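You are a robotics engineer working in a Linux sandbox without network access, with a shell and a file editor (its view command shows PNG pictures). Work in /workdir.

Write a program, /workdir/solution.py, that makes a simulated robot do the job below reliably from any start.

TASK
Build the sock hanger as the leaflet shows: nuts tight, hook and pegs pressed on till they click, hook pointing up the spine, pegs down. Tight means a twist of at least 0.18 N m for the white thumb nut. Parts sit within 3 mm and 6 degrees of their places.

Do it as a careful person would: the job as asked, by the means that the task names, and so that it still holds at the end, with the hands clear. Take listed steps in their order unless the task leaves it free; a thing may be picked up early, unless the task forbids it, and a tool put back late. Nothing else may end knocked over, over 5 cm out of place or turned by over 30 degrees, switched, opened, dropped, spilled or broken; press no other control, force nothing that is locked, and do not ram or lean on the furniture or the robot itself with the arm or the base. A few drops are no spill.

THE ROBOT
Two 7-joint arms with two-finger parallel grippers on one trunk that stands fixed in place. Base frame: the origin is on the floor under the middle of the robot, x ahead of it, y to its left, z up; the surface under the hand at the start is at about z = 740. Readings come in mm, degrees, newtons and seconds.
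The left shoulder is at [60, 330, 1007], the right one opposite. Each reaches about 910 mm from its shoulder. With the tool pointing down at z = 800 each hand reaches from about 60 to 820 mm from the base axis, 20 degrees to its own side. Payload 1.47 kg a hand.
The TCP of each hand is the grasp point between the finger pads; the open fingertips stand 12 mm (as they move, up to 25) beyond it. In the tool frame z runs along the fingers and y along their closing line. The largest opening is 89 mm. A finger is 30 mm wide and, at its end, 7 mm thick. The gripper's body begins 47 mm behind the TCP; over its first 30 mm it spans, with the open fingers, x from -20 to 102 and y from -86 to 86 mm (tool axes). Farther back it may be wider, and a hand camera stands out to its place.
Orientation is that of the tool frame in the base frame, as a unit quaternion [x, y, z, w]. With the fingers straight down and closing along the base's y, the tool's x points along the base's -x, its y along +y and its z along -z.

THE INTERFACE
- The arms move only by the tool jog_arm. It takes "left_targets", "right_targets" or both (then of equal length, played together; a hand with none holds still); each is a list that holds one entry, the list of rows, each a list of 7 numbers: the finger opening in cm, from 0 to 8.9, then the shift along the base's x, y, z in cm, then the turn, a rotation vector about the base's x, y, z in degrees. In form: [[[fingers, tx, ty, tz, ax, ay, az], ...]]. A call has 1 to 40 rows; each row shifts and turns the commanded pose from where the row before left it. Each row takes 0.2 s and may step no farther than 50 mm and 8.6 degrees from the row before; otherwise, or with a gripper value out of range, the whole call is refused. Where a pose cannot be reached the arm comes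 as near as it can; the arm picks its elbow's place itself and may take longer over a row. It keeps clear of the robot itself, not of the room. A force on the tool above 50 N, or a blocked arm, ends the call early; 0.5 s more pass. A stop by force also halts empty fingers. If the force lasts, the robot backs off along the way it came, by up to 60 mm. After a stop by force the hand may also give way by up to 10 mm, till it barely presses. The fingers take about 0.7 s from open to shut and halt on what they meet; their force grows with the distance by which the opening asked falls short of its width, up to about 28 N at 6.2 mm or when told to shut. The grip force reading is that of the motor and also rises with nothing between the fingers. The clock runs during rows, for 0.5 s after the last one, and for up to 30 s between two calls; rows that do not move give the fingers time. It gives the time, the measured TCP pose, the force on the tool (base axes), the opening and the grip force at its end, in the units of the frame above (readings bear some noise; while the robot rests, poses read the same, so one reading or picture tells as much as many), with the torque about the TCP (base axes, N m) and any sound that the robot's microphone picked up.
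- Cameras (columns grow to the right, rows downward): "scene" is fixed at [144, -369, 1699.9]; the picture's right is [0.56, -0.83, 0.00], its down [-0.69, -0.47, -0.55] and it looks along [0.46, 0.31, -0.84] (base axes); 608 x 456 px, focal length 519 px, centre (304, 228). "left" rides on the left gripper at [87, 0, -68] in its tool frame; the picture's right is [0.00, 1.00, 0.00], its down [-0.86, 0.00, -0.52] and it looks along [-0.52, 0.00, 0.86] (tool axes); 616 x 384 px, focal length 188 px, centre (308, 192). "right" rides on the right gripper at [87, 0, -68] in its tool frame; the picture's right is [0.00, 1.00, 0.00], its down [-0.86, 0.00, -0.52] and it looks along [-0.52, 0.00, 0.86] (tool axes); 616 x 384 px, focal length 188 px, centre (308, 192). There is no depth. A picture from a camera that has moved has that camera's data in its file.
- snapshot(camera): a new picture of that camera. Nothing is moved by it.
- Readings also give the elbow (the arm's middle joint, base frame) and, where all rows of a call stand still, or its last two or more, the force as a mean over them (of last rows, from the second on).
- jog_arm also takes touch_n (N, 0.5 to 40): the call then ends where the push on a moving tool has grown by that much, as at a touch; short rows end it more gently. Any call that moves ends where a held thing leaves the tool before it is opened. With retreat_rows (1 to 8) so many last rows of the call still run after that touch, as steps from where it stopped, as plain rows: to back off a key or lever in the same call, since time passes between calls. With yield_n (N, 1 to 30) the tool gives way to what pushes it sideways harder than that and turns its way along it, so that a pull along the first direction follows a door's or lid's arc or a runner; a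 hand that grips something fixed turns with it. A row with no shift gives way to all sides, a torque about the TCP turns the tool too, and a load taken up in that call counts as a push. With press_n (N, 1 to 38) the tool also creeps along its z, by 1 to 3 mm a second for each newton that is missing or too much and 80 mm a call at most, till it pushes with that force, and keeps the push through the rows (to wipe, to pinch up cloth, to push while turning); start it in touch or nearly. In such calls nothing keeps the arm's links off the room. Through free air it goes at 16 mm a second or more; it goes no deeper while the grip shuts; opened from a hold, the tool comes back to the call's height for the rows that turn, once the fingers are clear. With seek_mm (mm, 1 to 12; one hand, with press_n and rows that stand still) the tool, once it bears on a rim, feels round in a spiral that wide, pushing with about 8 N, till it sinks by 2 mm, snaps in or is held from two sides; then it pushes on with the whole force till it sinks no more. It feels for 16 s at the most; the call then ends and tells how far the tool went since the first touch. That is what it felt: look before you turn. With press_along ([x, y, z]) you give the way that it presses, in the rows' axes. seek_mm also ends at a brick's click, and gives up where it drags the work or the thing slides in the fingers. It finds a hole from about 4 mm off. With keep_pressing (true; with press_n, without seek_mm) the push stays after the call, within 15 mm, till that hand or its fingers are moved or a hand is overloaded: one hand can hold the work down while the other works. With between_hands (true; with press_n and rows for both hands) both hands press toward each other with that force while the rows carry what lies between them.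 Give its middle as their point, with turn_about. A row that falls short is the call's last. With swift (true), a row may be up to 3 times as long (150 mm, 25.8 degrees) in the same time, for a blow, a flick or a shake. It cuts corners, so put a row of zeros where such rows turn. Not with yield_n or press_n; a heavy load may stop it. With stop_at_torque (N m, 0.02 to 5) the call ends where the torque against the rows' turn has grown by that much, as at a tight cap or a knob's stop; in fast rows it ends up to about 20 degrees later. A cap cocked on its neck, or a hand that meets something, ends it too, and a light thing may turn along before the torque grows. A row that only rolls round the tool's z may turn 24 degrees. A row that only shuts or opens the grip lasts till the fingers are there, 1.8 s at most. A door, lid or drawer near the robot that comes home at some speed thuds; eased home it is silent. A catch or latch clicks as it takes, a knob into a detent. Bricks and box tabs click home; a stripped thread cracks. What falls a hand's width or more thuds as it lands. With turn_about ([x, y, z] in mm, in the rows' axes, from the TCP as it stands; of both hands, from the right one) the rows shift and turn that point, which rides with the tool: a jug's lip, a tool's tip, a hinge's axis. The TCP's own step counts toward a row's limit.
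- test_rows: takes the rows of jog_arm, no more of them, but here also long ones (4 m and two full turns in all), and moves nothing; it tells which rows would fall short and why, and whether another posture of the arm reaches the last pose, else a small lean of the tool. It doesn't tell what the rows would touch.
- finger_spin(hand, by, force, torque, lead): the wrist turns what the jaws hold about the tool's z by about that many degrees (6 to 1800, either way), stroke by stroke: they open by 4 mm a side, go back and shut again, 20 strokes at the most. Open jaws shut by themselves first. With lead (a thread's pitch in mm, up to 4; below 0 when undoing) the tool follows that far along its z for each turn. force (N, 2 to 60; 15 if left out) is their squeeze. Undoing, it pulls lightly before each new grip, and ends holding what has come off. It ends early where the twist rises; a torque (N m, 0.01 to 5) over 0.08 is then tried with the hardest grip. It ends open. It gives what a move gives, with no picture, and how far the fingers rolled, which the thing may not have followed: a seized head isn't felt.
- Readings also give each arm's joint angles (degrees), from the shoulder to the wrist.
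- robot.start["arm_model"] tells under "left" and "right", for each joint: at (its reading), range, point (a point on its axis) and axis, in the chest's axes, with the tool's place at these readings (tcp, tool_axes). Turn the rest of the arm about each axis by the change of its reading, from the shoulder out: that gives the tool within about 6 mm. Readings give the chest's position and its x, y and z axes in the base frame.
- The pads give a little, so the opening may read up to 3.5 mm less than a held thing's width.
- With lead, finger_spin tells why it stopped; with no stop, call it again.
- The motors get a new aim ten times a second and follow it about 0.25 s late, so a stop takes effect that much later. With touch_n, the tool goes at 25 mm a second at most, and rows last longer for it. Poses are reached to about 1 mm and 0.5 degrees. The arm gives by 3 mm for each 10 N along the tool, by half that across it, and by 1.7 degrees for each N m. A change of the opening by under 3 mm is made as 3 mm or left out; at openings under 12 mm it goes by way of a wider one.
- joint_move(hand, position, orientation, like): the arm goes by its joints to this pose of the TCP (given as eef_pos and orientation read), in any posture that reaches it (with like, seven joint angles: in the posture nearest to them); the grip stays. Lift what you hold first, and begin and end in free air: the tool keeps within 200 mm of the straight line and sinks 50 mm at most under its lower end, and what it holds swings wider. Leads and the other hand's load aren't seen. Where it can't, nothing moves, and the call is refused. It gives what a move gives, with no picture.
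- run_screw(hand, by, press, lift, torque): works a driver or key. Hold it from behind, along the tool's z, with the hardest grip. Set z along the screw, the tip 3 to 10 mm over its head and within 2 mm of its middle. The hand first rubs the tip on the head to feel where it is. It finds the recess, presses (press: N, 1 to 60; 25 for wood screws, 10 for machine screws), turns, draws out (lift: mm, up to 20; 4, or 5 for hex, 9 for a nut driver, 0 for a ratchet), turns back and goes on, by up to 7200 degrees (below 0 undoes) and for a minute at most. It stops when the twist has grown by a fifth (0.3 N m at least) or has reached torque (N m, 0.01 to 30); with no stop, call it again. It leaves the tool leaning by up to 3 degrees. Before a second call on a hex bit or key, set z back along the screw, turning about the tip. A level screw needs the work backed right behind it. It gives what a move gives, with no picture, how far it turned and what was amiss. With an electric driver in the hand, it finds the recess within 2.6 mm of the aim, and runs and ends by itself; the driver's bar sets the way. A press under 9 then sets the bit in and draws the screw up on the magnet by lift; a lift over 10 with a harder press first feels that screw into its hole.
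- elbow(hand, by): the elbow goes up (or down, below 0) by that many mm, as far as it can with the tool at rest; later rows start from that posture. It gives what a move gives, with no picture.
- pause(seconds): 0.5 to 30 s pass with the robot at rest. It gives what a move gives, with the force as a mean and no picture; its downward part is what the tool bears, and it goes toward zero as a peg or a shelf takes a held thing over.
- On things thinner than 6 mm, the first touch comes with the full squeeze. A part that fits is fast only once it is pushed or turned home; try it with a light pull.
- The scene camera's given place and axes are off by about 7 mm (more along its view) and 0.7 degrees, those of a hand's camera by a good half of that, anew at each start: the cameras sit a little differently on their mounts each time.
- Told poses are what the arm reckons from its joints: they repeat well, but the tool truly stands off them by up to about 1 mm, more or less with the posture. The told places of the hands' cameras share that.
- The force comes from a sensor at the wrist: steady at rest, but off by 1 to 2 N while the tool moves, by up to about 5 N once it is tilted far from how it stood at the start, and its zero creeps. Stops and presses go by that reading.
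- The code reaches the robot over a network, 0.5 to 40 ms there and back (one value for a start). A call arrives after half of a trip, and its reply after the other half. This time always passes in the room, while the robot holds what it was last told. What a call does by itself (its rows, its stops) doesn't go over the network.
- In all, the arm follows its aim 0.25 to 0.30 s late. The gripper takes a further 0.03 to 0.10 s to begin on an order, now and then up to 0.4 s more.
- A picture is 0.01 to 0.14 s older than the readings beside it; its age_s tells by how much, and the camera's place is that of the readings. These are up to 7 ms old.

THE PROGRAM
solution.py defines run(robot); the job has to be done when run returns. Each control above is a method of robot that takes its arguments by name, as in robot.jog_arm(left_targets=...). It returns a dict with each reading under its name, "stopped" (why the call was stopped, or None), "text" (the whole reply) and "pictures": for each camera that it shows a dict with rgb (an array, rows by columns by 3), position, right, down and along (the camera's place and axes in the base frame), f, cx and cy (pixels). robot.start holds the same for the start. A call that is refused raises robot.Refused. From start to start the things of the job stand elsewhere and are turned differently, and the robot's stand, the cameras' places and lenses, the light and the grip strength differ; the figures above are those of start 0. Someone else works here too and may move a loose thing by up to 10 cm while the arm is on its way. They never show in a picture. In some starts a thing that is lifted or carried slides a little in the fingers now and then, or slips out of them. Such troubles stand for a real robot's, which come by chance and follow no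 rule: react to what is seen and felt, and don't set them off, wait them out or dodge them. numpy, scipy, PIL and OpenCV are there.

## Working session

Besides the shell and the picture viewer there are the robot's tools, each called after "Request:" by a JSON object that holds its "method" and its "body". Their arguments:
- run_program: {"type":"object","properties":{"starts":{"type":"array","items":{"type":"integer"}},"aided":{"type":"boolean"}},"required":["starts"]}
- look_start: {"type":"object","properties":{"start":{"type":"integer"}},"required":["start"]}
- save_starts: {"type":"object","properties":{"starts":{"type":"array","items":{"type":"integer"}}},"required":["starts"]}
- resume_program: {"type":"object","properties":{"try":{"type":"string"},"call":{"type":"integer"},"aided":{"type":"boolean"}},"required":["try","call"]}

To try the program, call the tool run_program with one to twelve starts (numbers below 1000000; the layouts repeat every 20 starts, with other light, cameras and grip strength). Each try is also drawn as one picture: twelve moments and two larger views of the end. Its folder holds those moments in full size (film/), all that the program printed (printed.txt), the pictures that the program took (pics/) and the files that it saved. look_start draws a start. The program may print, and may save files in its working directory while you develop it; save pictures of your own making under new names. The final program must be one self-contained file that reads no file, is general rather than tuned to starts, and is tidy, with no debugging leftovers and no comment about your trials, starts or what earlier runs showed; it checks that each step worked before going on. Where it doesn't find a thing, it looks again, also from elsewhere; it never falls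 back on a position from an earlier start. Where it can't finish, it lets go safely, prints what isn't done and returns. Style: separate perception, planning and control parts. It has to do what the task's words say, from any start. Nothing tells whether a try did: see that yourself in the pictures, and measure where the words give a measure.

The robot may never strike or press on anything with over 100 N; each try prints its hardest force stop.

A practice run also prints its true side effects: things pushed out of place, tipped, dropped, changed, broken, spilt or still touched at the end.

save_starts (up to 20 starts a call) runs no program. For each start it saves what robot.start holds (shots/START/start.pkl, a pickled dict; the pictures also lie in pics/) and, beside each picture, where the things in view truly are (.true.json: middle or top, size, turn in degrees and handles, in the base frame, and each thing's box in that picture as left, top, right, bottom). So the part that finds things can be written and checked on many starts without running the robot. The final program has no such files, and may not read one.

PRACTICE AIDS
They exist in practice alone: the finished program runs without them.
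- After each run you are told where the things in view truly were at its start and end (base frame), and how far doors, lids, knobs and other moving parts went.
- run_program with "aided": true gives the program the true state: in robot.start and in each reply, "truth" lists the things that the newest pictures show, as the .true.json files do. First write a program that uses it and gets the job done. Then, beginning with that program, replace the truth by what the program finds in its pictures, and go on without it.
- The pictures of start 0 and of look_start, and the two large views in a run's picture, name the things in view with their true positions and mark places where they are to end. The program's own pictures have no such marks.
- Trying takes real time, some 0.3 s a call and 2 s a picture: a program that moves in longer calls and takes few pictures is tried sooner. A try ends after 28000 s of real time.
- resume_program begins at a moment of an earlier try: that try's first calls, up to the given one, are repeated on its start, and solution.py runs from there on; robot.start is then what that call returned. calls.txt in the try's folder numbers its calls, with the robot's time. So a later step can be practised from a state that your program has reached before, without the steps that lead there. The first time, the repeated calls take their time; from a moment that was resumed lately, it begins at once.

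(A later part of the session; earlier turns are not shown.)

```bash
cd /workdir && cat src/00_head.py src/10_robot.py && cat src/40_planning.py
```

```text
"""Builds the sock hanger of the leaflet: spine, two bars, two nuts, hook, ten pegs.

Lengths are in mm, angles in degrees, poses are 4x4 matrices in the base frame.
The file runs from geometry and part models over perception, planning and control to the job itself.
"""
from collections import namedtuple
from contextlib import contextmanager, suppress
from copy import copy
from dataclasses import dataclass, replace
from functools import cache, partial
from itertools import product

import cv2
import numpy as np
from scipy.optimize import least_squares
from scipy.spatial import ConvexHull, cKDTree
from scipy.spatial.transform import Rotation


class Setback(Exception):
    """A step didn't go as planned; the job looks again and tries anew."""


# ======================================================================================================
# Geometry
# ======================================================================================================

UP = np.array([0.0, 0.0, 1.0])


def pose_of(position, rotation=np.eye(3)):
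    pose = np.eye(4)
    pose[:3, :3], pose[:3, 3] = rotation, position
    return pose


def shifted(x=0.0, y=0.0, z=0.0):
    return pose_of((x, y, z))


def turned(axis, angle):
    return pose_of((0, 0, 0), Rotation.from_euler(axis, angle, degrees=True).as_matrix())


def level(x, y, z, yaw):
    return shifted(x, y, z) @ turned('z', yaw)


def twisted(twist):
    return pose_of(twist[:3], Rotation.from_rotvec(twist[3:]).as_matrix())


def nudged(pose, step):
    """The pose shifted and turned about its own origin, both in base axes."""
    return pose_of(pose[:3, 3] + step[:3], Rotation.from_rotvec(step[3:]).as_matrix() @ pose[:3, :3])


def inverse(pose):
    return pose_of(-pose[:3, :3].T @ pose[:3, 3], pose[:3, :3].T)


def apply(pose, points):
    return np.asarray(points, float) @ pose[:3, :3].T + pose[:3, 3]


def unit(vector):
    return vector / max(np.linalg.norm(vector), 1e-9)


def angle_between(a, b):
    return float(np.degrees(np.arccos(np.clip(unit(a) @ unit(b), -1, 1))))


def bearing(vector):
    return float(np.degrees(np.arctan2(vector[1], vector[0])))


def direction(angle):
    return np.array([np.cos(np.radians(angle)), np.sin(np.radians(angle)), 0.0])


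def wrapped(angle):
    return (angle + 180) % 360 - 180


def yaw_of(pose):
    return wrapped(bearing(pose[:3, 1]) - 90)


def tilt_of(pose):
    return angle_between(pose[:3, 2], UP)


def gap(a, b):
    """The distance of two points as seen from above."""
    return float(np.hypot(a[0] - b[0], a[1] - b[1]))


# ======================================================================================================
# The robot's build
# ======================================================================================================

SIDE = {'left': 1, 'right': -1}
SHOULDER = {name: np.array([60.0, 330.0 * side, 1007.0]) for name, side in SIDE.items()}
UPPER_ARM, FOREARM, FOREARM_KINK, FOREARM_BULGE = 297.6, 351.2, 12.7, 112.0
WRIST_BEHIND, WRIST_ASIDE = 247.0, 76.0
CAMERA = pose_of((87, 0, -68), np.array([(0, 1, 0), (-0.856, 0, -0.517), (-0.517, 0, 0.856)]).T)
FINGER_HALF_WIDTH, FINGER_THICKNESS = 15.0, 7.0
FINGER_BOXES = 8                # so many of the gripper's boxes make up the fingers
TABLE_Z = 740.0


def fingertip(opening):
    """How far the fingertips stand beyond the TCP; they swing on an arc."""
    return float(np.sqrt(54.7 ** 2 - (opening / 2 - 9) ** 2) - 29.4)


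def gripper_boxes(opening):
    """Rows of (low corner, high corner) in the tool frame: fingers, knuckles, body, camera."""
    half, tip = opening / 2, fingertip(opening)
    boxes = []
    for y0, y1, z0, z1 in ((0, FINGER_THICKNESS, -40, 0), (0, 13, -50, -18), (0, 24, -60, -42), (0, 40, -75, -54)):
        for side in (-1, 1):
            ys = sorted((side * (half + y0), side * (half + y1)))
            boxes.append(((-FINGER_HALF_WIDTH, ys[0], tip + z0), (FINGER_HALF_WIDTH, ys[1], tip + z1)))
    boxes += [((-20, -65, -80), (20, 65, -47)), ((-45, -65, -300), (45, 65, -80)), ((20, -30, -105), (104, 30, -47))]
    return np.array(boxes, float)


def corners_of(box):
    return np.array(list(product(*box.T)))


@cache
def gripper_skin(opening):
    """Points on the edges of the gripper's boxes, closest on the fingertips, in the tool frame."""
    points = []
    for low, high in gripper_boxes(opening):
        spacing = 4 if high[2] == fingertip(opening) else 14
        for axis in range(3):
            ticks = list(zip(low, high))
            ticks[axis] = np.linspace(low[axis], high[axis], 2 + int((high[axis] - low[axis]) / spacing))
            points += product(*ticks)
    return np.unique(points, axis=0)


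class Stance(namedtuple('Stance', 'position facing pitch')):
    """A tool pose whose closing line is level.

    The camera stands out in the direction `facing`; `pitch` swings the fingers from straight down toward it.
    """

    @property
    def pose(self):
        return shifted(*self.position) @ turned('z', self.facing) @ turned('x', 180) @ turned('y', self.pitch)

    @classmethod
    def placing(cls, tool_point, at, facing, pitch=0.0):
        """The stance in which a point of the tool frame comes to lie at `at`."""
        return cls(np.asarray(at, float) - apply(cls((0, 0, 0), facing, pitch).pose, tool_point), facing, pitch)

    @classmethod
    def near(cls, pose):
        facing = bearing(pose[:3, 1]) + 90
        return cls(pose[:3, 3].copy(), facing, bearing((-pose[2, 2], pose[:3, 2] @ direction(facing))))

    def moved(self, step):
        return self._replace(position=self.position + np.asarray(step, float))

    def raised(self, height):
        return self.moved(UP * height)


def heading(hand, position):
    return bearing(position - SHOULDER[hand])


def wrist_roll(hand, stance):
    """About how far the last joint is from the middle of its range, counterclockwise from above."""
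    return wrapped(stance.facing - heading(hand, stance.position))


Posture = namedtuple('Posture', 'wrist spare twist bend roll')


def posture(hand, stance):
    """The arm with its elbow up: where the wrist is, the reach to spare, and the wrist's three angles."""
    pose = stance.pose
    back, root = -pose[:3, 2], apply(pose, (0, 0, -WRIST_BEHIND))
    forearm = SHOULDER[hand] - root
    for _ in range(3):
        aside = unit(forearm - (forearm @ back) * back)
        wrist = root + WRIST_ASIDE * aside
        line = SHOULDER[hand] - wrist
        span = np.linalg.norm(line)
        cosine = (FOREARM ** 2 + span ** 2 - UPPER_ARM ** 2) / (2 * FOREARM * span)
        slope = np.arcsin(line[2] / span) + np.arccos(np.clip(cosine, -1, 1)) + np.radians(FOREARM_KINK)
        forearm = direction(bearing(line)) * np.cos(slope) + UP * np.sin(slope)
    twist = angle_between(np.cross(forearm, back), direction(bearing(line) - 90))
    return Posture(wrist, UPPER_ARM + FOREARM - span, twist, angle_between(forearm, back),
                   -bearing(-aside @ pose[:3, :2] * (1, -1)))


def strain(hand, stance):
    """Zero where the arm takes the stance with ease, one at the limit of its joints or near the other arm."""
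    arm = posture(hand, stance)
    return max(0, (30 - arm.spare) / 22, (arm.twist - 60) / 25, (35 - arm.bend) / 23, (abs(arm.roll) - 110) / 40,
               (240 - gap(arm.wrist, SHOULDER[hand])) / 80, (-150 - stance.position[1] * SIDE[hand]) / 50)


def tool_pose(model, angles):
    """Where the robot's own model of an arm has the tool at these joint angles, from the chest."""
    pose = np.eye(4)
    for point, axis, change in zip(np.array(model['point']), np.array(model['axis']), np.subtract(angles, model['at'])):
        pose = pose @ nudged(shifted(*point), np.r_[0, 0, 0, axis * np.radians(change)]) @ shifted(*-point)
    return pose @ pose_of(model['tcp'], np.transpose(model['tool_axes']))


def easy_joints(hand, model, stance):
    """The joint angles for the stance with the elbow up and a little inward, away from the walls."""
    roll = SIDE[hand] * posture(hand, stance).roll
    swivel, goal = -25 - 0.17 * roll, shifted(z=-SHOULDER[hand][2]) @ stance.pose

    def miss(others):
        error = inverse(goal) @ tool_pose(model, np.insert(others, 2, swivel))
        return np.r_[error[:3, 3], 200 * Rotation.from_matrix(error[:3, :3]).as_rotvec()]

    guess = (-SIDE[hand] * heading(hand, stance.position), 25, 105, 0, 50, roll)
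    return np.insert(least_squares(miss, guess).x, 2, swivel)


# ======================================================================================================
# Planning
# ======================================================================================================

HEADROOM = 46.0         # hands and what they carry travel this far above the board
ELBOW_ROOM = 20.0       # parts lie this far apart, so that a finger fits between them
RELAY_COST = 6.0        # of laying a part down and taking it anew
X, Y, Z = np.eye(3)

# A grip: the point between the pads, their closing line, the part's width there, how far the tips reach below.
# Each kind's first grip is the one that it is built in with; the others serve to move it or to turn it over.
Grip = namedtuple('Grip', 'point across width below')
Hold = namedtuple('Hold', 'hand grip stance opening width held cost fits', defaults=[False])
Release = namedtuple('Release', 'cost pitch tilt')


def bar_grips(kind):
    between_tabs = np.mean(PIN_X[kind][:2])
    return [Grip((0, 0, 11), Y, 18, 3), Grip((0, 0, 7), Z, 14, 5),
            *(Grip((side * between_tabs, 0, 7), Y, 12, 4) for side in (-1, 1)),
            *(Grip((side * PIN_X[kind][0], -16, 1.2), X, 12, 5) for side in (-1, 1))]


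GRIPS = {
    'spine': [Grip((0, -18, 3), X, 22, 2.2), *(Grip((0, y, 5), X, 22, 3.5) for y in STUD_Y.values()),
              Grip((0, STUD_Y['short'], 20), Y, 8, 6)],
    'short': bar_grips('short'),
    'long': bar_grips('long'),
    'nut': [*(Grip((0, 0, 10), direction(angle), 27, 5) for angle in range(0, 180, 15)), Grip((0, 0, 9), Z, 18, 6)],
    'hook': [Grip((0, 0, 11), X, 18, 5), Grip((0, 47.7, 5), X, 55.3, 3.5)],
    'peg': [Grip((0, -13, 5.5), X, 19, 4), Grip((0, -26, 6), Y, 64.3, 6), Grip((0, -44, 5.5), X, 12, 4),
            Grip((0, -30, 5.5), Z, 11.2, 6)],
}
# The tool's pitch, and where across the pads the part is held: when the tool leans, at their lower corner.
LEANS = ((0, 0), (0, -9), (0, 9), (15, -8), (-15, 8), (30, -10), (-30, 10), (42, -10))
CLEARING = {hand: Stance(np.array([470.0, 190.0 * side, TABLE_Z + 300]), 0.0, 0.0) for hand, side in SIDE.items()}


def cheapest(candidates, surcharge):
    """Of (cost, choice) pairs the choice that costs least with its surcharge; None if all of those are endless."""
    least, best = np.inf, None
    for cost, choice in sorted(candidates, key=lambda candidate: candidate[0]):
        if cost >= least:
            break
        if (total := cost + surcharge(choice)) < least:
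            least, best = total, choice
    return best


def hand_points(stance, opening, held=None):
    """Points on the gripper and on what it holds, the latter given in the tool frame."""
    points = gripper_skin(round(opening))
    return apply(stance.pose, np.vstack([points, held.cloud[::5], held.hull]) if held else points)


def clearance(stance, opening, points):
    """The least distance of the points from the gripper."""
    if not len(points):
        return np.inf
    local, boxes = apply(inverse(stance.pose), points)[:, None], gripper_boxes(opening)
    return np.linalg.norm(np.maximum(np.maximum(boxes[:, 0] - local, local - boxes[:, 1]), 0), axis=2).min()


def clouds_near(scene, spot, but):
    near = [part.cloud for part in scene.parts if part is not but and gap(part.middle, spot) < part.shape.radius + 130]
    return np.vstack(near + [np.zeros((0, 3))])


def effort(scene, hand, stance):
    """Like the arm's strain, but also one where the forearm is about to touch a wall."""
    return max(strain(hand, stance), (48 - scene.bench.room_for_arm(stance)) / 38)


def hardship(scene, hand, stance, opening, held=None):
    """What it costs the hand to work in that stance; endless if it can't."""
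    worst = effort(scene, hand, stance)
    if worst < 1 and strain(hand, stance.raised(HEADROOM)) < 1.4:
        if scene.bench.room(hand_points(stance, opening, held)) > 10:
            return 1.5 * worst
    return np.inf


def is_feasible(scene, hand, stance, opening):
    return hardship(scene, hand, stance, opening) < np.inf


def holds(scene, part, grips, leans, skews=(0,)):
    """All ways for either hand to take the part, clear of everything else; fingers that close askew swing it round."""
    found, others = [], clouds_near(scene, part.middle, but=part)
    for grip, swing, (pitch, aside), skew in product(grips, (90, -90), leans, skews):
        across, point = part.pose[:3, :3] @ grip.across, apply(part.pose, grip.point)
        if abs(across[2]) > 0.6:
            continue
        sin, cos = np.sin(np.radians(pitch)), np.cos(np.radians(pitch))
        opening = min(grip.width + 13 + 6 * abs(across[2]) + 0.6 * abs(skew), 88)
        tip = max(fingertip(grip.width), fingertip(opening))
        depth = (grip.below - FINGER_HALF_WIDTH * abs(sin) - aside * sin) / cos
        stance = Stance.placing((aside, 0, tip - depth), point, wrapped(bearing(across) + skew + swing), pitch)
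        skin = np.vstack([hand_points(stance, width) for width in (opening, grip.width)])
        stance = stance.raised(max(0, (scene.bench.ground_z(skin, margin=3) + 0.6 - skin[:, 2]).max()))
        hardships = {hand: cost for hand in SIDE if (cost := hardship(scene, hand, stance, opening)) < np.inf}
        if not hardships:
            continue

        local = apply(inverse(stance.pose), part.cloud)
        bite = local[(np.abs(local[:, 0]) < FINGER_HALF_WIDTH) & (np.abs(local[:, 1]) < opening / 2)
                     & (local[:, 2] < fingertip(grip.width) - 1.5), 1]
        room = min(clearance(stance, opening, others), clearance(stance, grip.width, others),
                   clearance(stance, opening, part.cloud) + 2)
        if not len(bite) or np.ptp(bite) < grip.width * np.hypot(*across[:2]) - 2.2 or room < 2.5:
            continue

        levelling = Rotation.align_vectors([direction(bearing(across) + skew)], [across])[0].as_matrix()
        held = part.at(inverse(stance.pose) @ pose_of(point, levelling) @ shifted(*-point) @ part.pose)
        width = max(grip.width, np.ptp(bite) * (abs(across[2]) < 0.1))
        cost = (abs(pitch) / 15 + abs(aside) / 18 + 3 * abs(across[2]) + max(0, 6 - room) / 2
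                + gap(point, apply(part.pose, part.shape.weight_at)) / 40 + 0.7 * (grip.width != grips[0].width)
                + abs(skew) * grip.width / 300)
        found += [Hold(hand, grip, stance, opening, width, held, cost + extra + max(0, -SIDE[hand] * point[1]) / 150)
                  for hand, extra in hardships.items()]
    return found


def seat_pose(scene, seat, site):
    """Where the seat's part is to end; `site` stands in for the spine until that is in place."""
< truncated lines 357-415 >
...the_way(scene, seat.kind, pose)
    if len(blocking) > 1 or (blocking and blocking[0].kind != seat.kind):
        wanted, pose = [part for part in blocking if part.kind != seat.kind] or blocking, None
    else:
        wanted = blocking or scene.loose_ones(seat.kind)
    ranked = [(hold.cost + gap(part.middle, site[:3, 3]) / 100, part) for part in wanted
              if (hold := best_hold(scene, part, pose, bias))]
    if ranked:
        return min(ranked, key=lambda entry: entry[0])[1], pose
    for part in wanted:
        if not part.examined:
            return part, pose
        for other in in_the_way(scene, part.kind, part.pose):
            if other is not part and best_hold(scene, other, None, bias):
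                return other, None
    return None, None


def free_ground(scene, part, site):
    """A map of how much room a part laid there would have; the edge of the board leaves none."""
    bench, taken = scene.bench, np.zeros(GRID_SIZE, np.uint8)
    seated = [Part(seat.kind, seat_pose(scene, seat, site)) for seat in LEAFLET]
    for other in seated + [other for other in scene.parts if other is not part]:
        fill(taken, (other.hull[:, :2] - GRID_CORNER) / GRID_CELL, 1)
    cells = grid_points(bench.table_z)
    off_board = outside(bench.board, cells)
    standing = np.min([outside(planes, cells) for planes in bench.leaflets + bench.walls], axis=0)
    on_table = np.minimum(np.minimum(off_board - 5, -outside(bench.table, cells) - 20), standing - 80)
    support = np.where(off_board < 0, ELBOW_ROOM - 6 - off_board, on_table)
    return np.minimum(GRID_CELL * cv2.distanceTransform(1 - taken, cv2.DIST_L2, 5), support)


def resting_place(scene, part, hold, site, goal):
    """The stance in which the hand lays the part down, handy for taking it on to `goal`; None if there is none."""
    bench, room, (_, pitch, tilt) = scene.bench, free_ground(scene, part, site), release(hold)
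    spots = grid_points(bench.board_z)[::5, ::5][room[::5, ::5] > 12]
    next_hands = [hand for hand in SIDE if gap(goal, SHOULDER[hand]) < 700] or list(SIDE)
    awkward = np.min([np.abs(np.linalg.norm((spots - SHOULDER[hand])[:, :2], axis=1) - 510)
                      + np.maximum(0, -SIDE[hand] * spots[:, 1]) / 2 for hand in next_hands], axis=0)
    spot_cost = (np.linalg.norm(spots - goal, axis=1) / 300 + np.linalg.norm(spots - part.middle, axis=1) / 600
                 + np.maximum(0, awkward - 140) / 15 + 2 * (outside(bench.board, spots) > 0))
    ranked = []
    for facing in range(-180, 180, 15):
        lying = hold.held.at(Stance((0, 0, 0), facing, pitch).pose @ hold.held.pose)
        outline = np.unique(((lying.cloud - lying.middle)[:, :2] / 6).round(), axis=0) * 6
        cells = ((spots[:, None, :2] + outline - GRID_CORNER) / GRID_CELL).round().astype(int)
        ease = room[cells[..., 1].clip(0, GRID_SIZE[0] - 1), cells[..., 0].clip(0, GRID_SIZE[1] - 1)].min(1)
        askew = abs(wrapped(bearing(lying.pose[:3, 2 if 40 < tilt < 140 else 1]) - bench.ahead))
        cost = (spot_cost + np.maximum(0, 35 - ease) / 10 + 5 * (ease < ELBOW_ROOM) + max(0, askew - 45) / 25
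                + abs(wrapped(facing - hold.stance.facing)) / 360)
        lowest = hand_points(Stance((0, 0, 0), facing, pitch), hold.grip.width, hold.held)[:, 2].min()
        places = (spots - lying.middle) * (1, 1, 0) + UP * (bench.ground_z(spots) - lowest)[:, None]
        ranked += [(cost[i], Stance(places[i], facing, pitch)) for i in np.flatnonzero(ease > 12)]

    def surcharge(stance):
        cost = hardship(scene, hold.hand, stance, hold.opening, hold.held)
        is_free = cost < np.inf and clearance(stance, hold.opening, clouds_near(scene, stance.position, but=part)) > 6
        return 1.5 * cost if is_free else np.inf

    return cheapest(ranked, surcharge)


def in_the_way(scene, kind, pose, margin=ELBOW_ROOM - 3):
    """The loose parts that lie where a part of this kind is to go."""
    place = cKDTree(apply(pose, SHAPES[kind].cloud)[:, :2])
    return [part for part in scene.loose if place.query(part.cloud[:, :2])[0].min() < margin]


def site_cost(scene, site):
    """How ill a pose of the spine suits the job: all seats have to be on the board and within reach."""
    unbuilt = Scene(scene.bench)
    seated = [Part(seat.kind, seat_pose(unbuilt, seat, site)) for seat in LEAFLET]
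    cost = abs(wrapped(bearing(site[:3, 1]) - scene.bench.ahead)) / 10
    for part in seated:
        overhang = outside(scene.bench.board, part.hull).max()
        spans = {hand: gap(part.pose[:3, 3], SHOULDER[hand]) + max(0, -SIDE[hand] * part.pose[1, 3] - 150) * 4
                 for hand in SIDE}
        if overhang > 12 or min(spans.values()) > 700:
            return np.inf
        nearby = [other.middle[1] for other in scene.loose_ones(part.kind)] or [0]
        handy = spans['left' if np.median(nearby) > 0 else 'right']
        cost += max(0, overhang + 4) / 20 + min(max(0, handy - 670) / 40, 1)
    return cost


def choose_site(scene):
    """The pose of the spine, hook away from the robot, at which the fewest parts have to be cleared away."""
    bench, order = scene.bench, [seat.kind for seat in LEAFLET]
    unbuilt = Scene(bench)
    plan = [cKDTree(apply(seat_pose(unbuilt, seat, np.eye(4)), SHAPES[seat.kind].cloud)[:, :2]) for seat in LEAFLET]
    ranked = []
    for x, y in product(range(380, 700, 8), range(-120, 121, 12)):
        site = level(x, y, bench.board_z, bench.ahead - 90)
        if (cost := site_cost(scene, site)) < np.inf:
            for part in scene.loose:
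                local = apply(inverse(site), part.cloud[::6])[:, :2]
                earlier = plan[:order.index(part.kind)]
                if np.abs(local).min(0).max() < 180 and any(seat.query(local)[0].min() < ELBOW_ROOM for seat in earlier):
                    cost += 2 if part.kind in PIN_X else 1
            ranked.append((cost + x / 200 + abs(y) / 200, x, y))
    if not ranked:
        raise Setback('the board has no place within reach to build on')
    return level(*min(ranked)[1:], bench.board_z, bench.ahead - 90)


def viewpoint(scene, target, at_hand, merit_of):
    """The hand and stance for a close picture of the target; `merit_of` may favour some places of the camera."""
    ranked = []
    sight_lines = [np.array([right, down, 1]) for right in (0, 0.6, -0.6) for down in (-0.15, -0.55)]
    for hand, swing, pitch, lift in product(SIDE, range(-120, 121, 30), (0, -25, 20, 40), (0, 40, 80)):
        stance = Stance(np.zeros(3), heading(hand, target) + swing, pitch)
        stance = stance.raised(scene.bench.board_z + HEADROOM + lift - hand_points(stance, 0)[:, 2].min())
        camera = stance.pose @ CAMERA
        for line in sight_lines:
            sight = camera[:3, :3] @ line
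            eye = target + sight * (camera[2, 3] - target[2]) / sight[2]
            blur = np.sum((eye - target) ** 2) / (eye - target)[2] / 188
            cost = blur + abs(pitch) / 200 + abs(swing) / 400 + gap(eye, SHOULDER[hand]) / 1000 - merit_of(eye)
            ranked.append((cost + 0.4 * (hand != at_hand), (hand, stance.moved(eye - camera[:3, 3]))))
    best = cheapest(ranked, lambda choice: hardship(scene, *choice, opening=10))
    if best is None:
        raise Setback('no camera gets near enough')
    return best


def side_views(part):
    """Two merits of a camera's place: for looking at the part aslant from one of its long sides, and from the other."""
    middle, length = part.middle, bearing(part.pose[:3, 0 if part.kind in PIN_X else 1])
    return [lambda eye, across=direction(length + side): 3 * min(unit(eye - middle) @ across, 0.7) for side in (-90, 90)]


def parking_stance(scene, hand):
    """Out of the other hand's way, and far enough ahead that the elbow doesn't swing back and out to a wall."""
    stances = [Stance(np.array([490.0, y * SIDE[hand], TABLE_Z + 250]), 0.0, 0.0) for y in range(400, 279, -20)]
    return next((stance for stance in stances if scene and scene.bench.room_for_arm(stance) > 50), stances[-1])


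def survey_stances(hand):
    return [Stance.placing(CAMERA[:3, 3], (x, y * SIDE[hand], TABLE_Z + 350), 0.0, pitch)
            for x, y, pitch in ((530, 285, 15), (530, 100, 15), (670, 100, 30), (670, 285, 30))]


def search_spots(scene):
    """Spots all over the table, in an order that is quick to visit."""
    spots = grid_points(scene.bench.board_z)[::55, 20::50]
    spots[1::2] = spots[1::2, ::-1]
    return [spot for spot in spots.reshape(-1, 3) if outside(scene.bench.table, spot) < 0 < scene.bench.room(spot)]


def probing_stance(scene, hand):
    """The shut fingertips on a bare spot of the board."""
    spots = grid_points(scene.bench.board_z)[::5, ::5].reshape(-1, 3)
    taken = cKDTree(np.vstack([part.cloud for part in scene.parts] + [np.zeros((1, 3))]))
    room = np.minimum(taken.query(spots)[0], -outside(scene.bench.board, spots))
    spot = spots[np.argmax(np.minimum(room, 45) - np.linalg.norm(spots[:, :2] - (520, 100 * SIDE[hand]), axis=1) / 25)]
    return Stance.placing((0, 0, fingertip(0)), spot, heading(hand, spot))


def calibration_tours(scene, hand, targets):
    """Sets of stances that show some of the targets from three sides, the richest first."""
    ranked = []
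    for target in targets:
        ahead = heading(hand, target.middle)
        tour = [Stance.placing(CAMERA[:3, 3], target.middle + direction(ahead + swing) * beyond + UP * 145, ahead + swing)
                for swing, beyond in ((-95, 15), (0, 15), (0, 90), (95, 15))]
        if all(is_feasible(scene, hand, stance, 0) for stance in tour):
            company = sum(gap(other.middle, target.middle) < 120 for other in targets)
            ranked.append((gap(target.middle, (500, 100 * SIDE[hand])) / 120 - min(company, 4), tour))
    return [tour for _, tour in sorted(ranked, key=lambda entry: entry[0])]


def holding_stance(scene, hand):
    """The edge of the shut fingertips on the hand's own end of the long bar, leaning away; None if out of reach."""
    bar = scene.built['long bar'].pose
    outward = bar[:3, 0] * np.sign(bar[1, 0]) * SIDE[hand]
    spot = bar[:3, 3] + outward * (BAR_HALF_LENGTH['long'] - 6) + UP * BEAM_HEIGHT
    stances = [Stance.placing((FINGER_HALF_WIDTH, 0, fingertip(0)), spot, bearing(outward) + swing, -25.0)
               for swing in (0, 10, -10, 20, -20)]
    return next((stance for stance in stances if is_feasible(scene, hand, stance, 0)), None)


def two_handed_roles(scene, stance_of):
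    """The hand that holds the hanger down and the one that works on it, in the stance that `stance_of` gives it."""
    roles = [(holder, worker) for holder, worker in (('right', 'left'), ('left', 'right'))
             if holding_stance(scene, holder) and is_feasible(scene, worker, stance_of(worker), 0)]
    if not roles:
        raise Setback('the hands cannot both get at the hanger')
    return min(roles, key=lambda role: gap(stance_of(role[1]).position, SHOULDER[role[1]]) - 60 * (role[1] == 'left'))


def spinning_stance(place, hand):
    """The fingers round a nut, wherever it is on its thread."""
    return Stance.placing((0, 0, fingertip(28)), apply(place, (0, 0, 10.5)), heading(hand, place[:3, 3]))


def pressing_stance(scene, part, hands):
    """The hand and stance with which a hook or peg is pressed on."""
    point, opening = PRESSES[part.kind]
    stance = Stance.placing((0, 0, fingertip(opening)), apply(part.pose, point), bearing(part.pose[:3, 1]))
    for hand in hands:
        if is_feasible(scene, hand, stance, opening):
            return hand, stance, opening
    raise Setback('no hand can press there')


def overseeing_stance(scene):
    """The hand and stance whose camera looks along the spine and sees the bars from end to end."""
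    spine = scene.built['spine'].pose
    stance = Stance.placing(CAMERA[:3, 3], apply(spine, (0, 40, 165)), bearing(spine[:3, 1]))
    return min(SIDE, key=lambda hand: effort(scene, hand, stance) + gap(stance.position, SHOULDER[hand]) / 1000), stance


def squaring_stance(scene, turn=0.0):
    """The fingers round the spine between its bars, turned by so much about the stud of the long bar."""
    grip, stud = GRIPS['spine'][0], shifted(y=STUD_Y['long'])
    spine = scene.built['spine'].pose @ stud @ turned('z', turn) @ inverse(stud)
    return Stance.placing((0, 0, fingertip(grip.width) - grip.below), apply(spine, grip.point), bearing(spine[:3, 1]))


def between(hand, start, goal):
    """Stances along a straight move, rolling the way round that the wrist allows."""
    swing = heading(hand, goal.position) - heading(hand, start.position)
    turn = wrist_roll(hand, goal) - wrist_roll(hand, start) + swing
    count = 2 + int(max(gap(start.position, goal.position) / 30, abs(turn) / 12, abs(goal.pitch - start.pitch) / 12))
    return [Stance(start.position + share * (goal.position - start.position), start.facing + share * turn,
                   start.pitch + share * (goal.pitch - start.pitch)) for share in np.linspace(0, 1, count)]


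def detours(first, last):
    """Ways from one stance to another, as the stops in between: straight, or turning upright at a spot nearer by."""
    yield []
    for back, inward in ((0, 0), (70, 0), (140, 0), (70, 100), (140, 200)):
        ends = [stance.position - (back, np.clip(stance.position[1], -inward, inward), 0) for stance in (last, first)]
        for spot in (*ends, np.mean(ends, axis=0)):
            arrival, departure = first._replace(position=spot), last._replace(position=spot)
            yield [arrival, departure]
            yield [arrival._replace(pitch=0), departure._replace(pitch=0)]


def route(scene, hand, start, goal, opening, held=None):
    """Stances that lead up from the start, over everything, round leaflet and walls, and down to the goal."""
    if gap(start.position, goal.position) < 12 and abs(wrapped(goal.facing - start.facing)) + abs(goal.pitch - start.pitch) < 10:
        return [goal]
    floor = scene.bench.board_z + HEADROOM

    def lifted(stance):
        return stance.raised(max(0, floor - hand_points(stance, opening, held)[:, 2].min()))

    first, last = lifted(start), lifted(goal)
    bearable = max(0.7, effort(scene, hand, first), effort(scene, hand, last)) + 0.1
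    best = None
    for way in detours(first, last):
        stops = [first, *map(lifted, way), last]
        steps = [step for a, b in zip(stops, stops[1:]) for step in between(hand, a, b)]
        swept = np.vstack([hand_points(step, opening, held) for step in steps])
        room = min(scene.bench.room(swept), 12)
        score = room - 20 * max(0, max(effort(scene, hand, step) for step in steps) - bearable)
        if best is None or score > best[0] + 2:
            best = score, room, [stop.raised(max(0, floor - 8 - swept[:, 2].min())) for stop in stops]
        if best[0] > 9:
            break
    if best[1] < -5:
        raise Setback('there is no free way')
    return best[2] + [goal]
```

```bash
cd /workdir && ls runs | tail -15 && cat runs/021_start30/printed.txt | tail -30 && tail -80 runs/021_start30/trace.txt | cut -c1-260
```

```text
020_start6
020_start7
020_start8
021_start21
021_start22
021_start25
021_start27
021_start29
021_start30
021_start31
021_start33
021_start34
021_start35
021_start36
021_start39
peg 5 of the long bar: the fingers did not close on the part
peg 6 of the long bar: the fingers did not close on the part
peg 6 of the long bar: the robot refused a call (it found no way there; nothing moved)
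peg 6 of the long bar: the robot refused a call (it found no way there; nothing moved)
peg 6 of the long bar: the robot refused a call (it found no way there; nothing moved)
peg 6 of the long bar: the robot refused a call (it found no way there; nothing moved)
peg 6 of the long bar: the robot refused a call (it found no way there; nothing moved)
peg 6 of the long bar: the robot refused a call (it found no way there; nothing moved)
peg 6 of the long bar: the robot refused a call (it found no way there; nothing moved)
peg 6 of the long bar: the robot refused a call (it found no way there; nothing moved)
peg 6 of the long bar: the robot refused a call (it found no way there; nothing moved)
The long bar is left a little out of square.
Not done: peg 6 of the long bar
t 1295.5 cpu 97
 1212.8   > wrench (left [488.5,9.5,776.1]f3p0)
 1214.0     #542 jog_arm left 1  [487.7,8.3,776.3] F [0.0,1.5,0.4] w 22.4 q [60,31,-24,112,18,41,25]    
 1214.9     #543 jog_arm left 2  [487.0,7.9,776.2] F [-2.8,1.0,1.2] w 22.4 q [60,30,-24,113,18,41,26]    
 1215.9     #544 jog_arm left 1  [488.8,9.2,776.2] F [0.0,0.6,0.4] w 36.1 q [60,31,-24,112,19,41,27]    
 1215.9   < wrench  -> None 
 1217.2   #545 jog_arm left 3  [489.3,9.5,822.1] F [0.2,0.5,0.3] w 36.1 q [61,25,-26,112,15,46,29]    
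 1218.4   #546 jog_arm right 3  [447.8,-128.0,831.2] F [-0.3,-0.5,-0.5] w 0.0 q [43,5,-23,139,45,37,72]    
 1219.3   #547 jog_arm right 2  [452.5,-127.2,836.7] F [-0.4,-0.3,-0.7] w 0.0 q [43,5,-24,138,45,38,72]    
 1222.9   #548 jog_arm right 15  [488.9,-399.6,990.3] F [0.1,-0.5,-0.2] w 0.0 q [28,-9,-36,121,-6,67,-5]    
 1224.3   #549 jog_arm left 4  [459.3,7.6,847.0] F [0.1,0.4,0.3] w 60.0 q [64,19,-27,116,12,47,31]    
 1224.3   #550 picture 94 left
 1224.3   scene  frame[-1.5,0.1,1.2] err[0.1,-0.1,-0.5,0.5]tt0 play[-0.8,1.2]
 1224.3   = swing_of ( long ) -> 1.42 [0.0, 2.0, 158.0, 193.0]
 1226.7   #551 jog_arm left 4  [487.3,7.9,822.2] F [0.3,0.5,0.0] w 36.1 q [61,25,-26,112,15,46,28]    
 1230.2   #552 jog_arm right 15  [449.0,-128.5,836.4] F [-0.2,-0.4,-0.5] w 0.0 q [38,4,-18,139,43,38,72]    
 1230.2   > hold_down (right [449.5,-128.3,790.4]f-87p-25)
 1231.2     #553 jog_arm right 2  [450.2,-128.5,796.4] F [0.1,-0.3,-0.2] w 0.0 q [42,11,-22,138,54,36,63]    
 1232.7     #554 jog_arm right 5 {'press_n': 10, 'press_along': [0, 0, -1], 'keep_pressing': True} [451.0,-127.7,790.3] F [-1.7,-1.4,8.2] w 0.0 q [42,12,-22,138,55,35,61]    
 1232.7   < hold_down  -> None 
 1232.7   #555 picture 95 left
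 1234.4   #556 jog_arm left 2  [488.3,8.3,798.0] F [0.0,0.5,0.1] w 36.1 q [60,28,-24,112,16,44,28]    
 1236.1     #557 jog_arm left 6 {'touch_n': 4} [486.9,8.0,776.3] F [0.1,0.2,0.3] w 36.1 q [59,30,-23,113,18,40,26]    
 1236.1   = feel_toward (left [487.9,8.3,776.1]f2p0) -> 0.19 
 1236.1   > wrench (left [487.8,9.9,776.1]f4p0)
 1237.3     #558 jog_arm left 1  [487.7,8.7,776.2] F [0.7,0.6,0.3] w 22.0 q [59,30,-23,113,18,40,26]    
 1238.2     #559 jog_arm left 2  [486.3,9.0,776.6] F [-2.7,1.5,1.3] w 22.0 q [59,30,-23,113,18,40,27]    
 1239.2     #560 jog_arm left 1  [487.2,9.1,776.6] F [0.2,0.4,0.3] w 36.1 q [59,30,-23,113,18,40,28]    
 1239.2   < wrench  -> None 
 1240.3   #561 jog_arm left 3  [487.5,9.2,822.8] F [0.0,0.5,0.3] w 36.1 q [60,25,-25,112,14,46,31]    
 1241.5   #562 jog_arm right 3  [449.8,-128.6,831.7] F [0.0,-0.2,-0.5] w 0.0 q [43,5,-24,138,45,38,71]    
 1242.4   #563 jog_arm right 2  [452.9,-127.9,835.9] F [-0.2,-0.2,-0.5] w 0.0 q [43,5,-24,138,45,39,71]    
 1246.0   #564 jog_arm right 15  [489.3,-399.9,990.0] F [0.1,-0.5,-0.3] w 0.0 q [28,-9,-36,121,-6,66,-5]    
 1247.4   #565 jog_arm left 4  [458.6,7.9,846.9] F [0.2,0.3,0.1] w 60.0 q [64,18,-26,116,10,47,34]    
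 1247.4   #566 picture 96 left
 1247.4   scene  frame[-1.3,0.2,1.2] err[0.6,-0.0,-0.5,0.7]tt0 play[-0.8,1.2]
 1247.4   = swing_of ( long ) -> 1.54 [0.0, 2.0, 158.0, 193.0]
 1249.8   #567 jog_arm left 4  [486.2,8.3,822.1] F [0.0,0.1,0.3] w 36.1 q [59,25,-24,112,15,46,29]    
 1253.3   #568 jog_arm right 15  [452.4,-129.7,835.8] F [0.2,-0.4,-0.4] w 0.0 q [37,5,-18,138,43,39,70]    
 1253.3   > hold_down (right [452.0,-128.4,790.4]f-86p-25)
 1254.3     #569 jog_arm right 2  [451.9,-127.0,796.9] F [0.1,-0.3,-0.6] w 0.0 q [43,12,-22,137,53,36,62]    
 1255.8     #570 jog_arm right 5 {'press_n': 10, 'press_along': [0, 0, -1], 'keep_pressing': True} [452.9,-127.8,790.2] F [-2.9,-1.7,10.7] w 0.0 q [42,13,-22,137,55,36,60]    
 1255.8   < hold_down  -> None 
 1255.8   #571 picture 97 left
 1257.5   #572 jog_arm left 2  [487.3,8.0,798.0] F [0.2,0.3,0.3] w 36.1 q [59,28,-23,113,16,43,29]    
 1259.2     #573 jog_arm left 6 {'touch_n': 4} [487.1,9.2,777.0] F [-0.1,0.2,0.4] w 36.1 q [58,30,-22,113,17,40,28]    
 1259.2   = feel_toward (left [487.1,8.8,776.1]f3p0) -> 0.89 
 1259.2   > wrench (left [486.9,10.6,776.1]f5p0)
 1260.2     #574 jog_arm left 1  [487.1,9.3,777.4] F [-2.4,2.4,3.1] w 22.4 q [58,30,-22,113,17,41,28]    
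 1261.3     #575 jog_arm left 2  [486.3,10.1,777.3] F [-2.1,1.4,5.1] w 22.4 q [58,30,-22,113,17,41,29]    
 1262.7     #576 jog_arm left 1  [486.1,10.2,777.4] F [-0.2,0.5,0.3] w 36.1 q [58,30,-22,113,17,41,29]    
 1262.7   < wrench  -> None 
 1263.8   #577 jog_arm left 3  [487.5,10.3,821.3] F [0.2,0.8,0.3] w 36.1 q [59,25,-24,112,14,45,32]    
 1265.0   #578 jog_arm right 3  [451.9,-127.8,831.5] F [0.0,-0.4,-0.7] w 0.0 q [43,6,-24,138,45,39,70]    
 1265.9   #579 jog_arm right 2  [455.0,-127.8,836.3] F [-0.3,-0.3,-0.8] w 0.0 q [43,6,-24,137,44,40,70]    
 1269.5   #580 jog_arm right 15  [489.4,-400.7,990.3] F [0.0,-0.3,-0.5] w 0.0 q [28,-9,-36,121,-6,66,-4]    
 1270.9   #581 jog_arm left 4  [457.3,7.5,846.9] F [0.2,0.2,0.2] w 60.0 q [63,18,-25,117,10,47,35]    
 1270.9   #582 picture 98 left
 1270.9   scene  frame[-0.7,1.1,1.1] err[0.4,-0.2,-0.5,0.9]tt0 play[-0.5,1.2]
 1270.9   = swing_of ( long ) -> 1.38 [0.0, 2.0, 159.0, 193.0]
 1273.2   #583 jog_arm left 4  [487.0,9.1,822.6] F [-0.1,0.2,0.2] w 36.1 q [59,25,-24,112,14,46,31]    
 1276.8   #584 jog_arm right 15  [454.6,-128.1,836.4] F [-0.2,-0.5,-0.8] w 0.0 q [37,6,-19,137,43,40,69]    
 1276.8   > hold_down (right [454.4,-127.7,790.4]f-85p-25)
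 1277.7     #585 jog_arm right 2  [454.6,-127.4,795.9] F [-0.1,-0.3,-0.3] w 0.0 q [42,12,-23,136,52,38,62]    
 1279.3     #586 jog_arm right 5 {'press_n': 10, 'press_along': [0, 0, -1], 'keep_pressing': True} [455.2,-126.7,790.5] F [-4.0,-1.1,10.7] w 0.0 q [42,14,-22,136,54,37,60]    
 1279.3   < hold_down  -> None 
 1279.3   #587 picture 99 left
 1280.9   #588 jog_arm left 2  [487.0,10.4,798.1] F [0.1,0.4,0.5] w 36.1 q [58,27,-23,113,15,43,30]    
 1282.7     #589 jog_arm left 6 {'touch_n': 4} [486.2,10.1,775.5] F [0.0,0.4,0.3] w 36.1 q [57,30,-21,113,16,40,30]    
 1282.7   = feel_toward (left [486.7,9.9,776.1]f4p0) -> -0.61 
 1282.7   > wrench (left [486.6,11.5,776.1]f6p0)
 1283.6     #590 jog_arm left 1  [486.1,10.6,775.9] F [-0.1,1.8,1.2] w 22.0 q [57,30,-21,114,16,39,30]    
 1284.6     #591 jog_arm left 2  [485.2,9.9,775.9] F [-3.3,2.0,1.3] w 22.0 q [58,30,-22,114,16,39,31]    
 1285.5     #592 jog_arm left 1  [486.9,10.3,776.2] F [0.1,0.3,0.4] w 36.1 q [57,30,-22,113,17,40,31]    
 1285.5   < wrench  -> None 
 1286.7   #593 jog_arm left 3  [486.8,10.3,822.0] F [0.2,0.4,0.2] w 36.1 q [58,25,-23,112,14,46,33]    
 1287.8   #594 jog_arm right 3  [454.7,-128.0,831.3] F [-0.1,-0.3,-0.6] w 0.0 q [43,7,-24,137,44,40,69]    
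 1288.8   #595 jog_arm right 2  [456.3,-126.6,836.3] F [0.0,0.0,-0.7] w 0.0 q [43,6,-24,137,44,40,69]    
 1292.3   #596 jog_arm right 15  [489.8,-400.8,989.8] F [0.1,-0.2,-0.3] w 0.0 q [28,-9,-36,121,-6,66,-4]    
 1292.3 < square_up  -> None 
 1295.5 #597 jog_arm left 13  [489.8,400.6,989.9] F [0.0,0.4,0.1] w 0.0 q [40,-11,-46,121,-8,66,-2]    
```

```bash
cd /workdir && grep -n "refus\|joint_move\|swing_to\|> build\|> ease" runs/021_start30/trace.txt | cut -c1-220 | tail -60
```

```text
995: 1077.2 > build ( peg 6 of the long bar)
1012: 1089.0     > swing_to (right [317.7,-248.5,835.7]f31p-25)
1013: 1090.3       #461 joint_move right 0  [317.8,-248.3,836.0] F [-0.1,-0.6,-0.2] w 31.9 q [44,-6,-23,146,-7,65,-5]    
1014: 1090.3     < swing_to  -> None 
1032: 1101.0 > build ( peg 6 of the long bar)
1037: 1106.8     > swing_to (left [489.1,400.5,1003.7]f-0p-0)
1038: 1108.1       #472 joint_move left 0  [489.1,400.0,1003.9] F [0.2,0.4,0.3] w 31.9 q [15,-8,-23,119,-4,69,-7]    
1039: 1108.1     < swing_to  -> None 
1045: 1113.4         > swing_to (left [328.7,-184.3,838.5]f264p-30)
1046: 1114.7           #476 joint_move left 0  [328.5,-184.3,838.2] F [0.0,0.8,0.2] w 0.0 q [77,56,-18,56,-0,96,-32]    
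1047: 1114.7         < swing_to  -> None 
1073: 1137.7     > swing_to (right [321.9,-165.7,822.1]f174p-0)
1074: 1139.2       #489 joint_move right 0  [321.8,-166.0,822.1] F [0.0,-0.4,-0.2] w 63.5 q [33,-16,-1,160,-1,35,-141]    
1075: 1139.2     < swing_to  -> None 
1103: 1166.8       > swing_to (right [470.0,-190.0,1040.0]f0p0)
1104: 1166.8       ! swing_to the robot refused a call (it found no way there; nothing moved)
1105: 1166.8     ! line_up the robot refused a call (it found no way there; nothing moved)
1106: 1166.8   ! put_in the robot refused a call (it found no way there; nothing moved)
1107: 1166.8 ! build the robot refused a call (it found no way there; nothing moved)
1112: 1168.1     > swing_to (right [470.0,-190.0,1040.0]f0p0)
1113: 1168.1     ! swing_to the robot refused a call (it found no way there; nothing moved)
1114: 1168.1   ! lay_down the robot refused a call (it found no way there; nothing moved)
1115: 1168.1 ! recover the robot refused a call (it found no way there; nothing moved)
1120: 1169.3     > swing_to (right [470.0,-190.0,1040.0]f0p0)
1121: 1169.3     ! swing_to the robot refused a call (it found no way there; nothing moved)
1122: 1169.3   ! lay_down the robot refused a call (it found no way there; nothing moved)
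1123: 1169.3 ! recover the robot refused a call (it found no way there; nothing moved)
1128: 1170.6     > swing_to (right [470.0,-190.0,1040.0]f0p0)
1129: 1170.6     ! swing_to the robot refused a call (it found no way there; nothing moved)
1130: 1170.6   ! lay_down the robot refused a call (it found no way there; nothing moved)
1131: 1170.6 ! recover the robot refused a call (it found no way there; nothing moved)
1136: 1171.9     > swing_to (right [470.0,-190.0,1040.0]f0p0)
1137: 1171.9     ! swing_to the robot refused a call (it found no way there; nothing moved)
1138: 1171.9   ! lay_down the robot refused a call (it found no way there; nothing moved)
1139: 1171.9 ! recover the robot refused a call (it found no way there; nothing moved)
1144: 1173.2     > swing_to (right [470.0,-190.0,1040.0]f0p0)
1145: 1173.2     ! swing_to the robot refused a call (it found no way there; nothing moved)
1146: 1173.2   ! lay_down the robot refused a call (it found no way there; nothing moved)
1147: 1173.2 ! recover the robot refused a call (it found no way there; nothing moved)
1152: 1174.5     > swing_to (right [470.0,-190.0,1040.0]f0p0)
1153: 1174.5     ! swing_to the robot refused a call (it found no way there; nothing moved)
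1154: 1174.5   ! lay_down the robot refused a call (it found no way there; nothing moved)
1155: 1174.5 ! recover the robot refused a call (it found no way there; nothing moved)
1160: 1175.8     > swing_to (right [470.0,-190.0,1040.0]f0p0)
1161: 1175.8     ! swing_to the robot refused a call (it found no way there; nothing moved)
1162: 1175.8   ! lay_down the robot refused a call (it found no way there; nothing moved)
1163: 1175.8 ! recover the robot refused a call (it found no way there; nothing moved)
1168: 1177.1     > swing_to (right [470.0,-190.0,1040.0]f0p0)
1169: 1177.1     ! swing_to the robot refused a call (it found no way there; nothing moved)
1170: 1177.1   ! lay_down the robot refused a call (it found no way there; nothing moved)
1171: 1177.1 ! recover the robot refused a call (it found no way there; nothing moved)
1176: 1178.4     > swing_to (right [470.0,-190.0,1040.0]f0p0)
1177: 1182.1       #521 joint_move right 0  [470.5,-190.3,1039.8] F [0.0,-0.5,-0.3] w 18.6 q [46,-10,-25,114,-4,75,22]    
1178: 1182.1     < swing_to  -> None 
1193: 1193.8   > swing_to (left [490.4,400.2,1006.0]f-0p0)
1194: 1195.3     #530 joint_move left 0  [490.3,400.2,1005.6] F [-0.2,0.4,0.3] w 60.0 q [15,-8,-22,119,-3,69,-7]    
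1195: 1195.3   < swing_to  -> None 
1201: 1200.4   > swing_to (left [460.4,7.4,865.6]f0p0)
1202: 1201.8     #534 joint_move left 0  [460.2,7.4,865.4] F [0.3,0.5,0.2] w 36.1 q [66,17,-29,116,10,50,32]    
1203: 1201.8   < swing_to  -> None 
```

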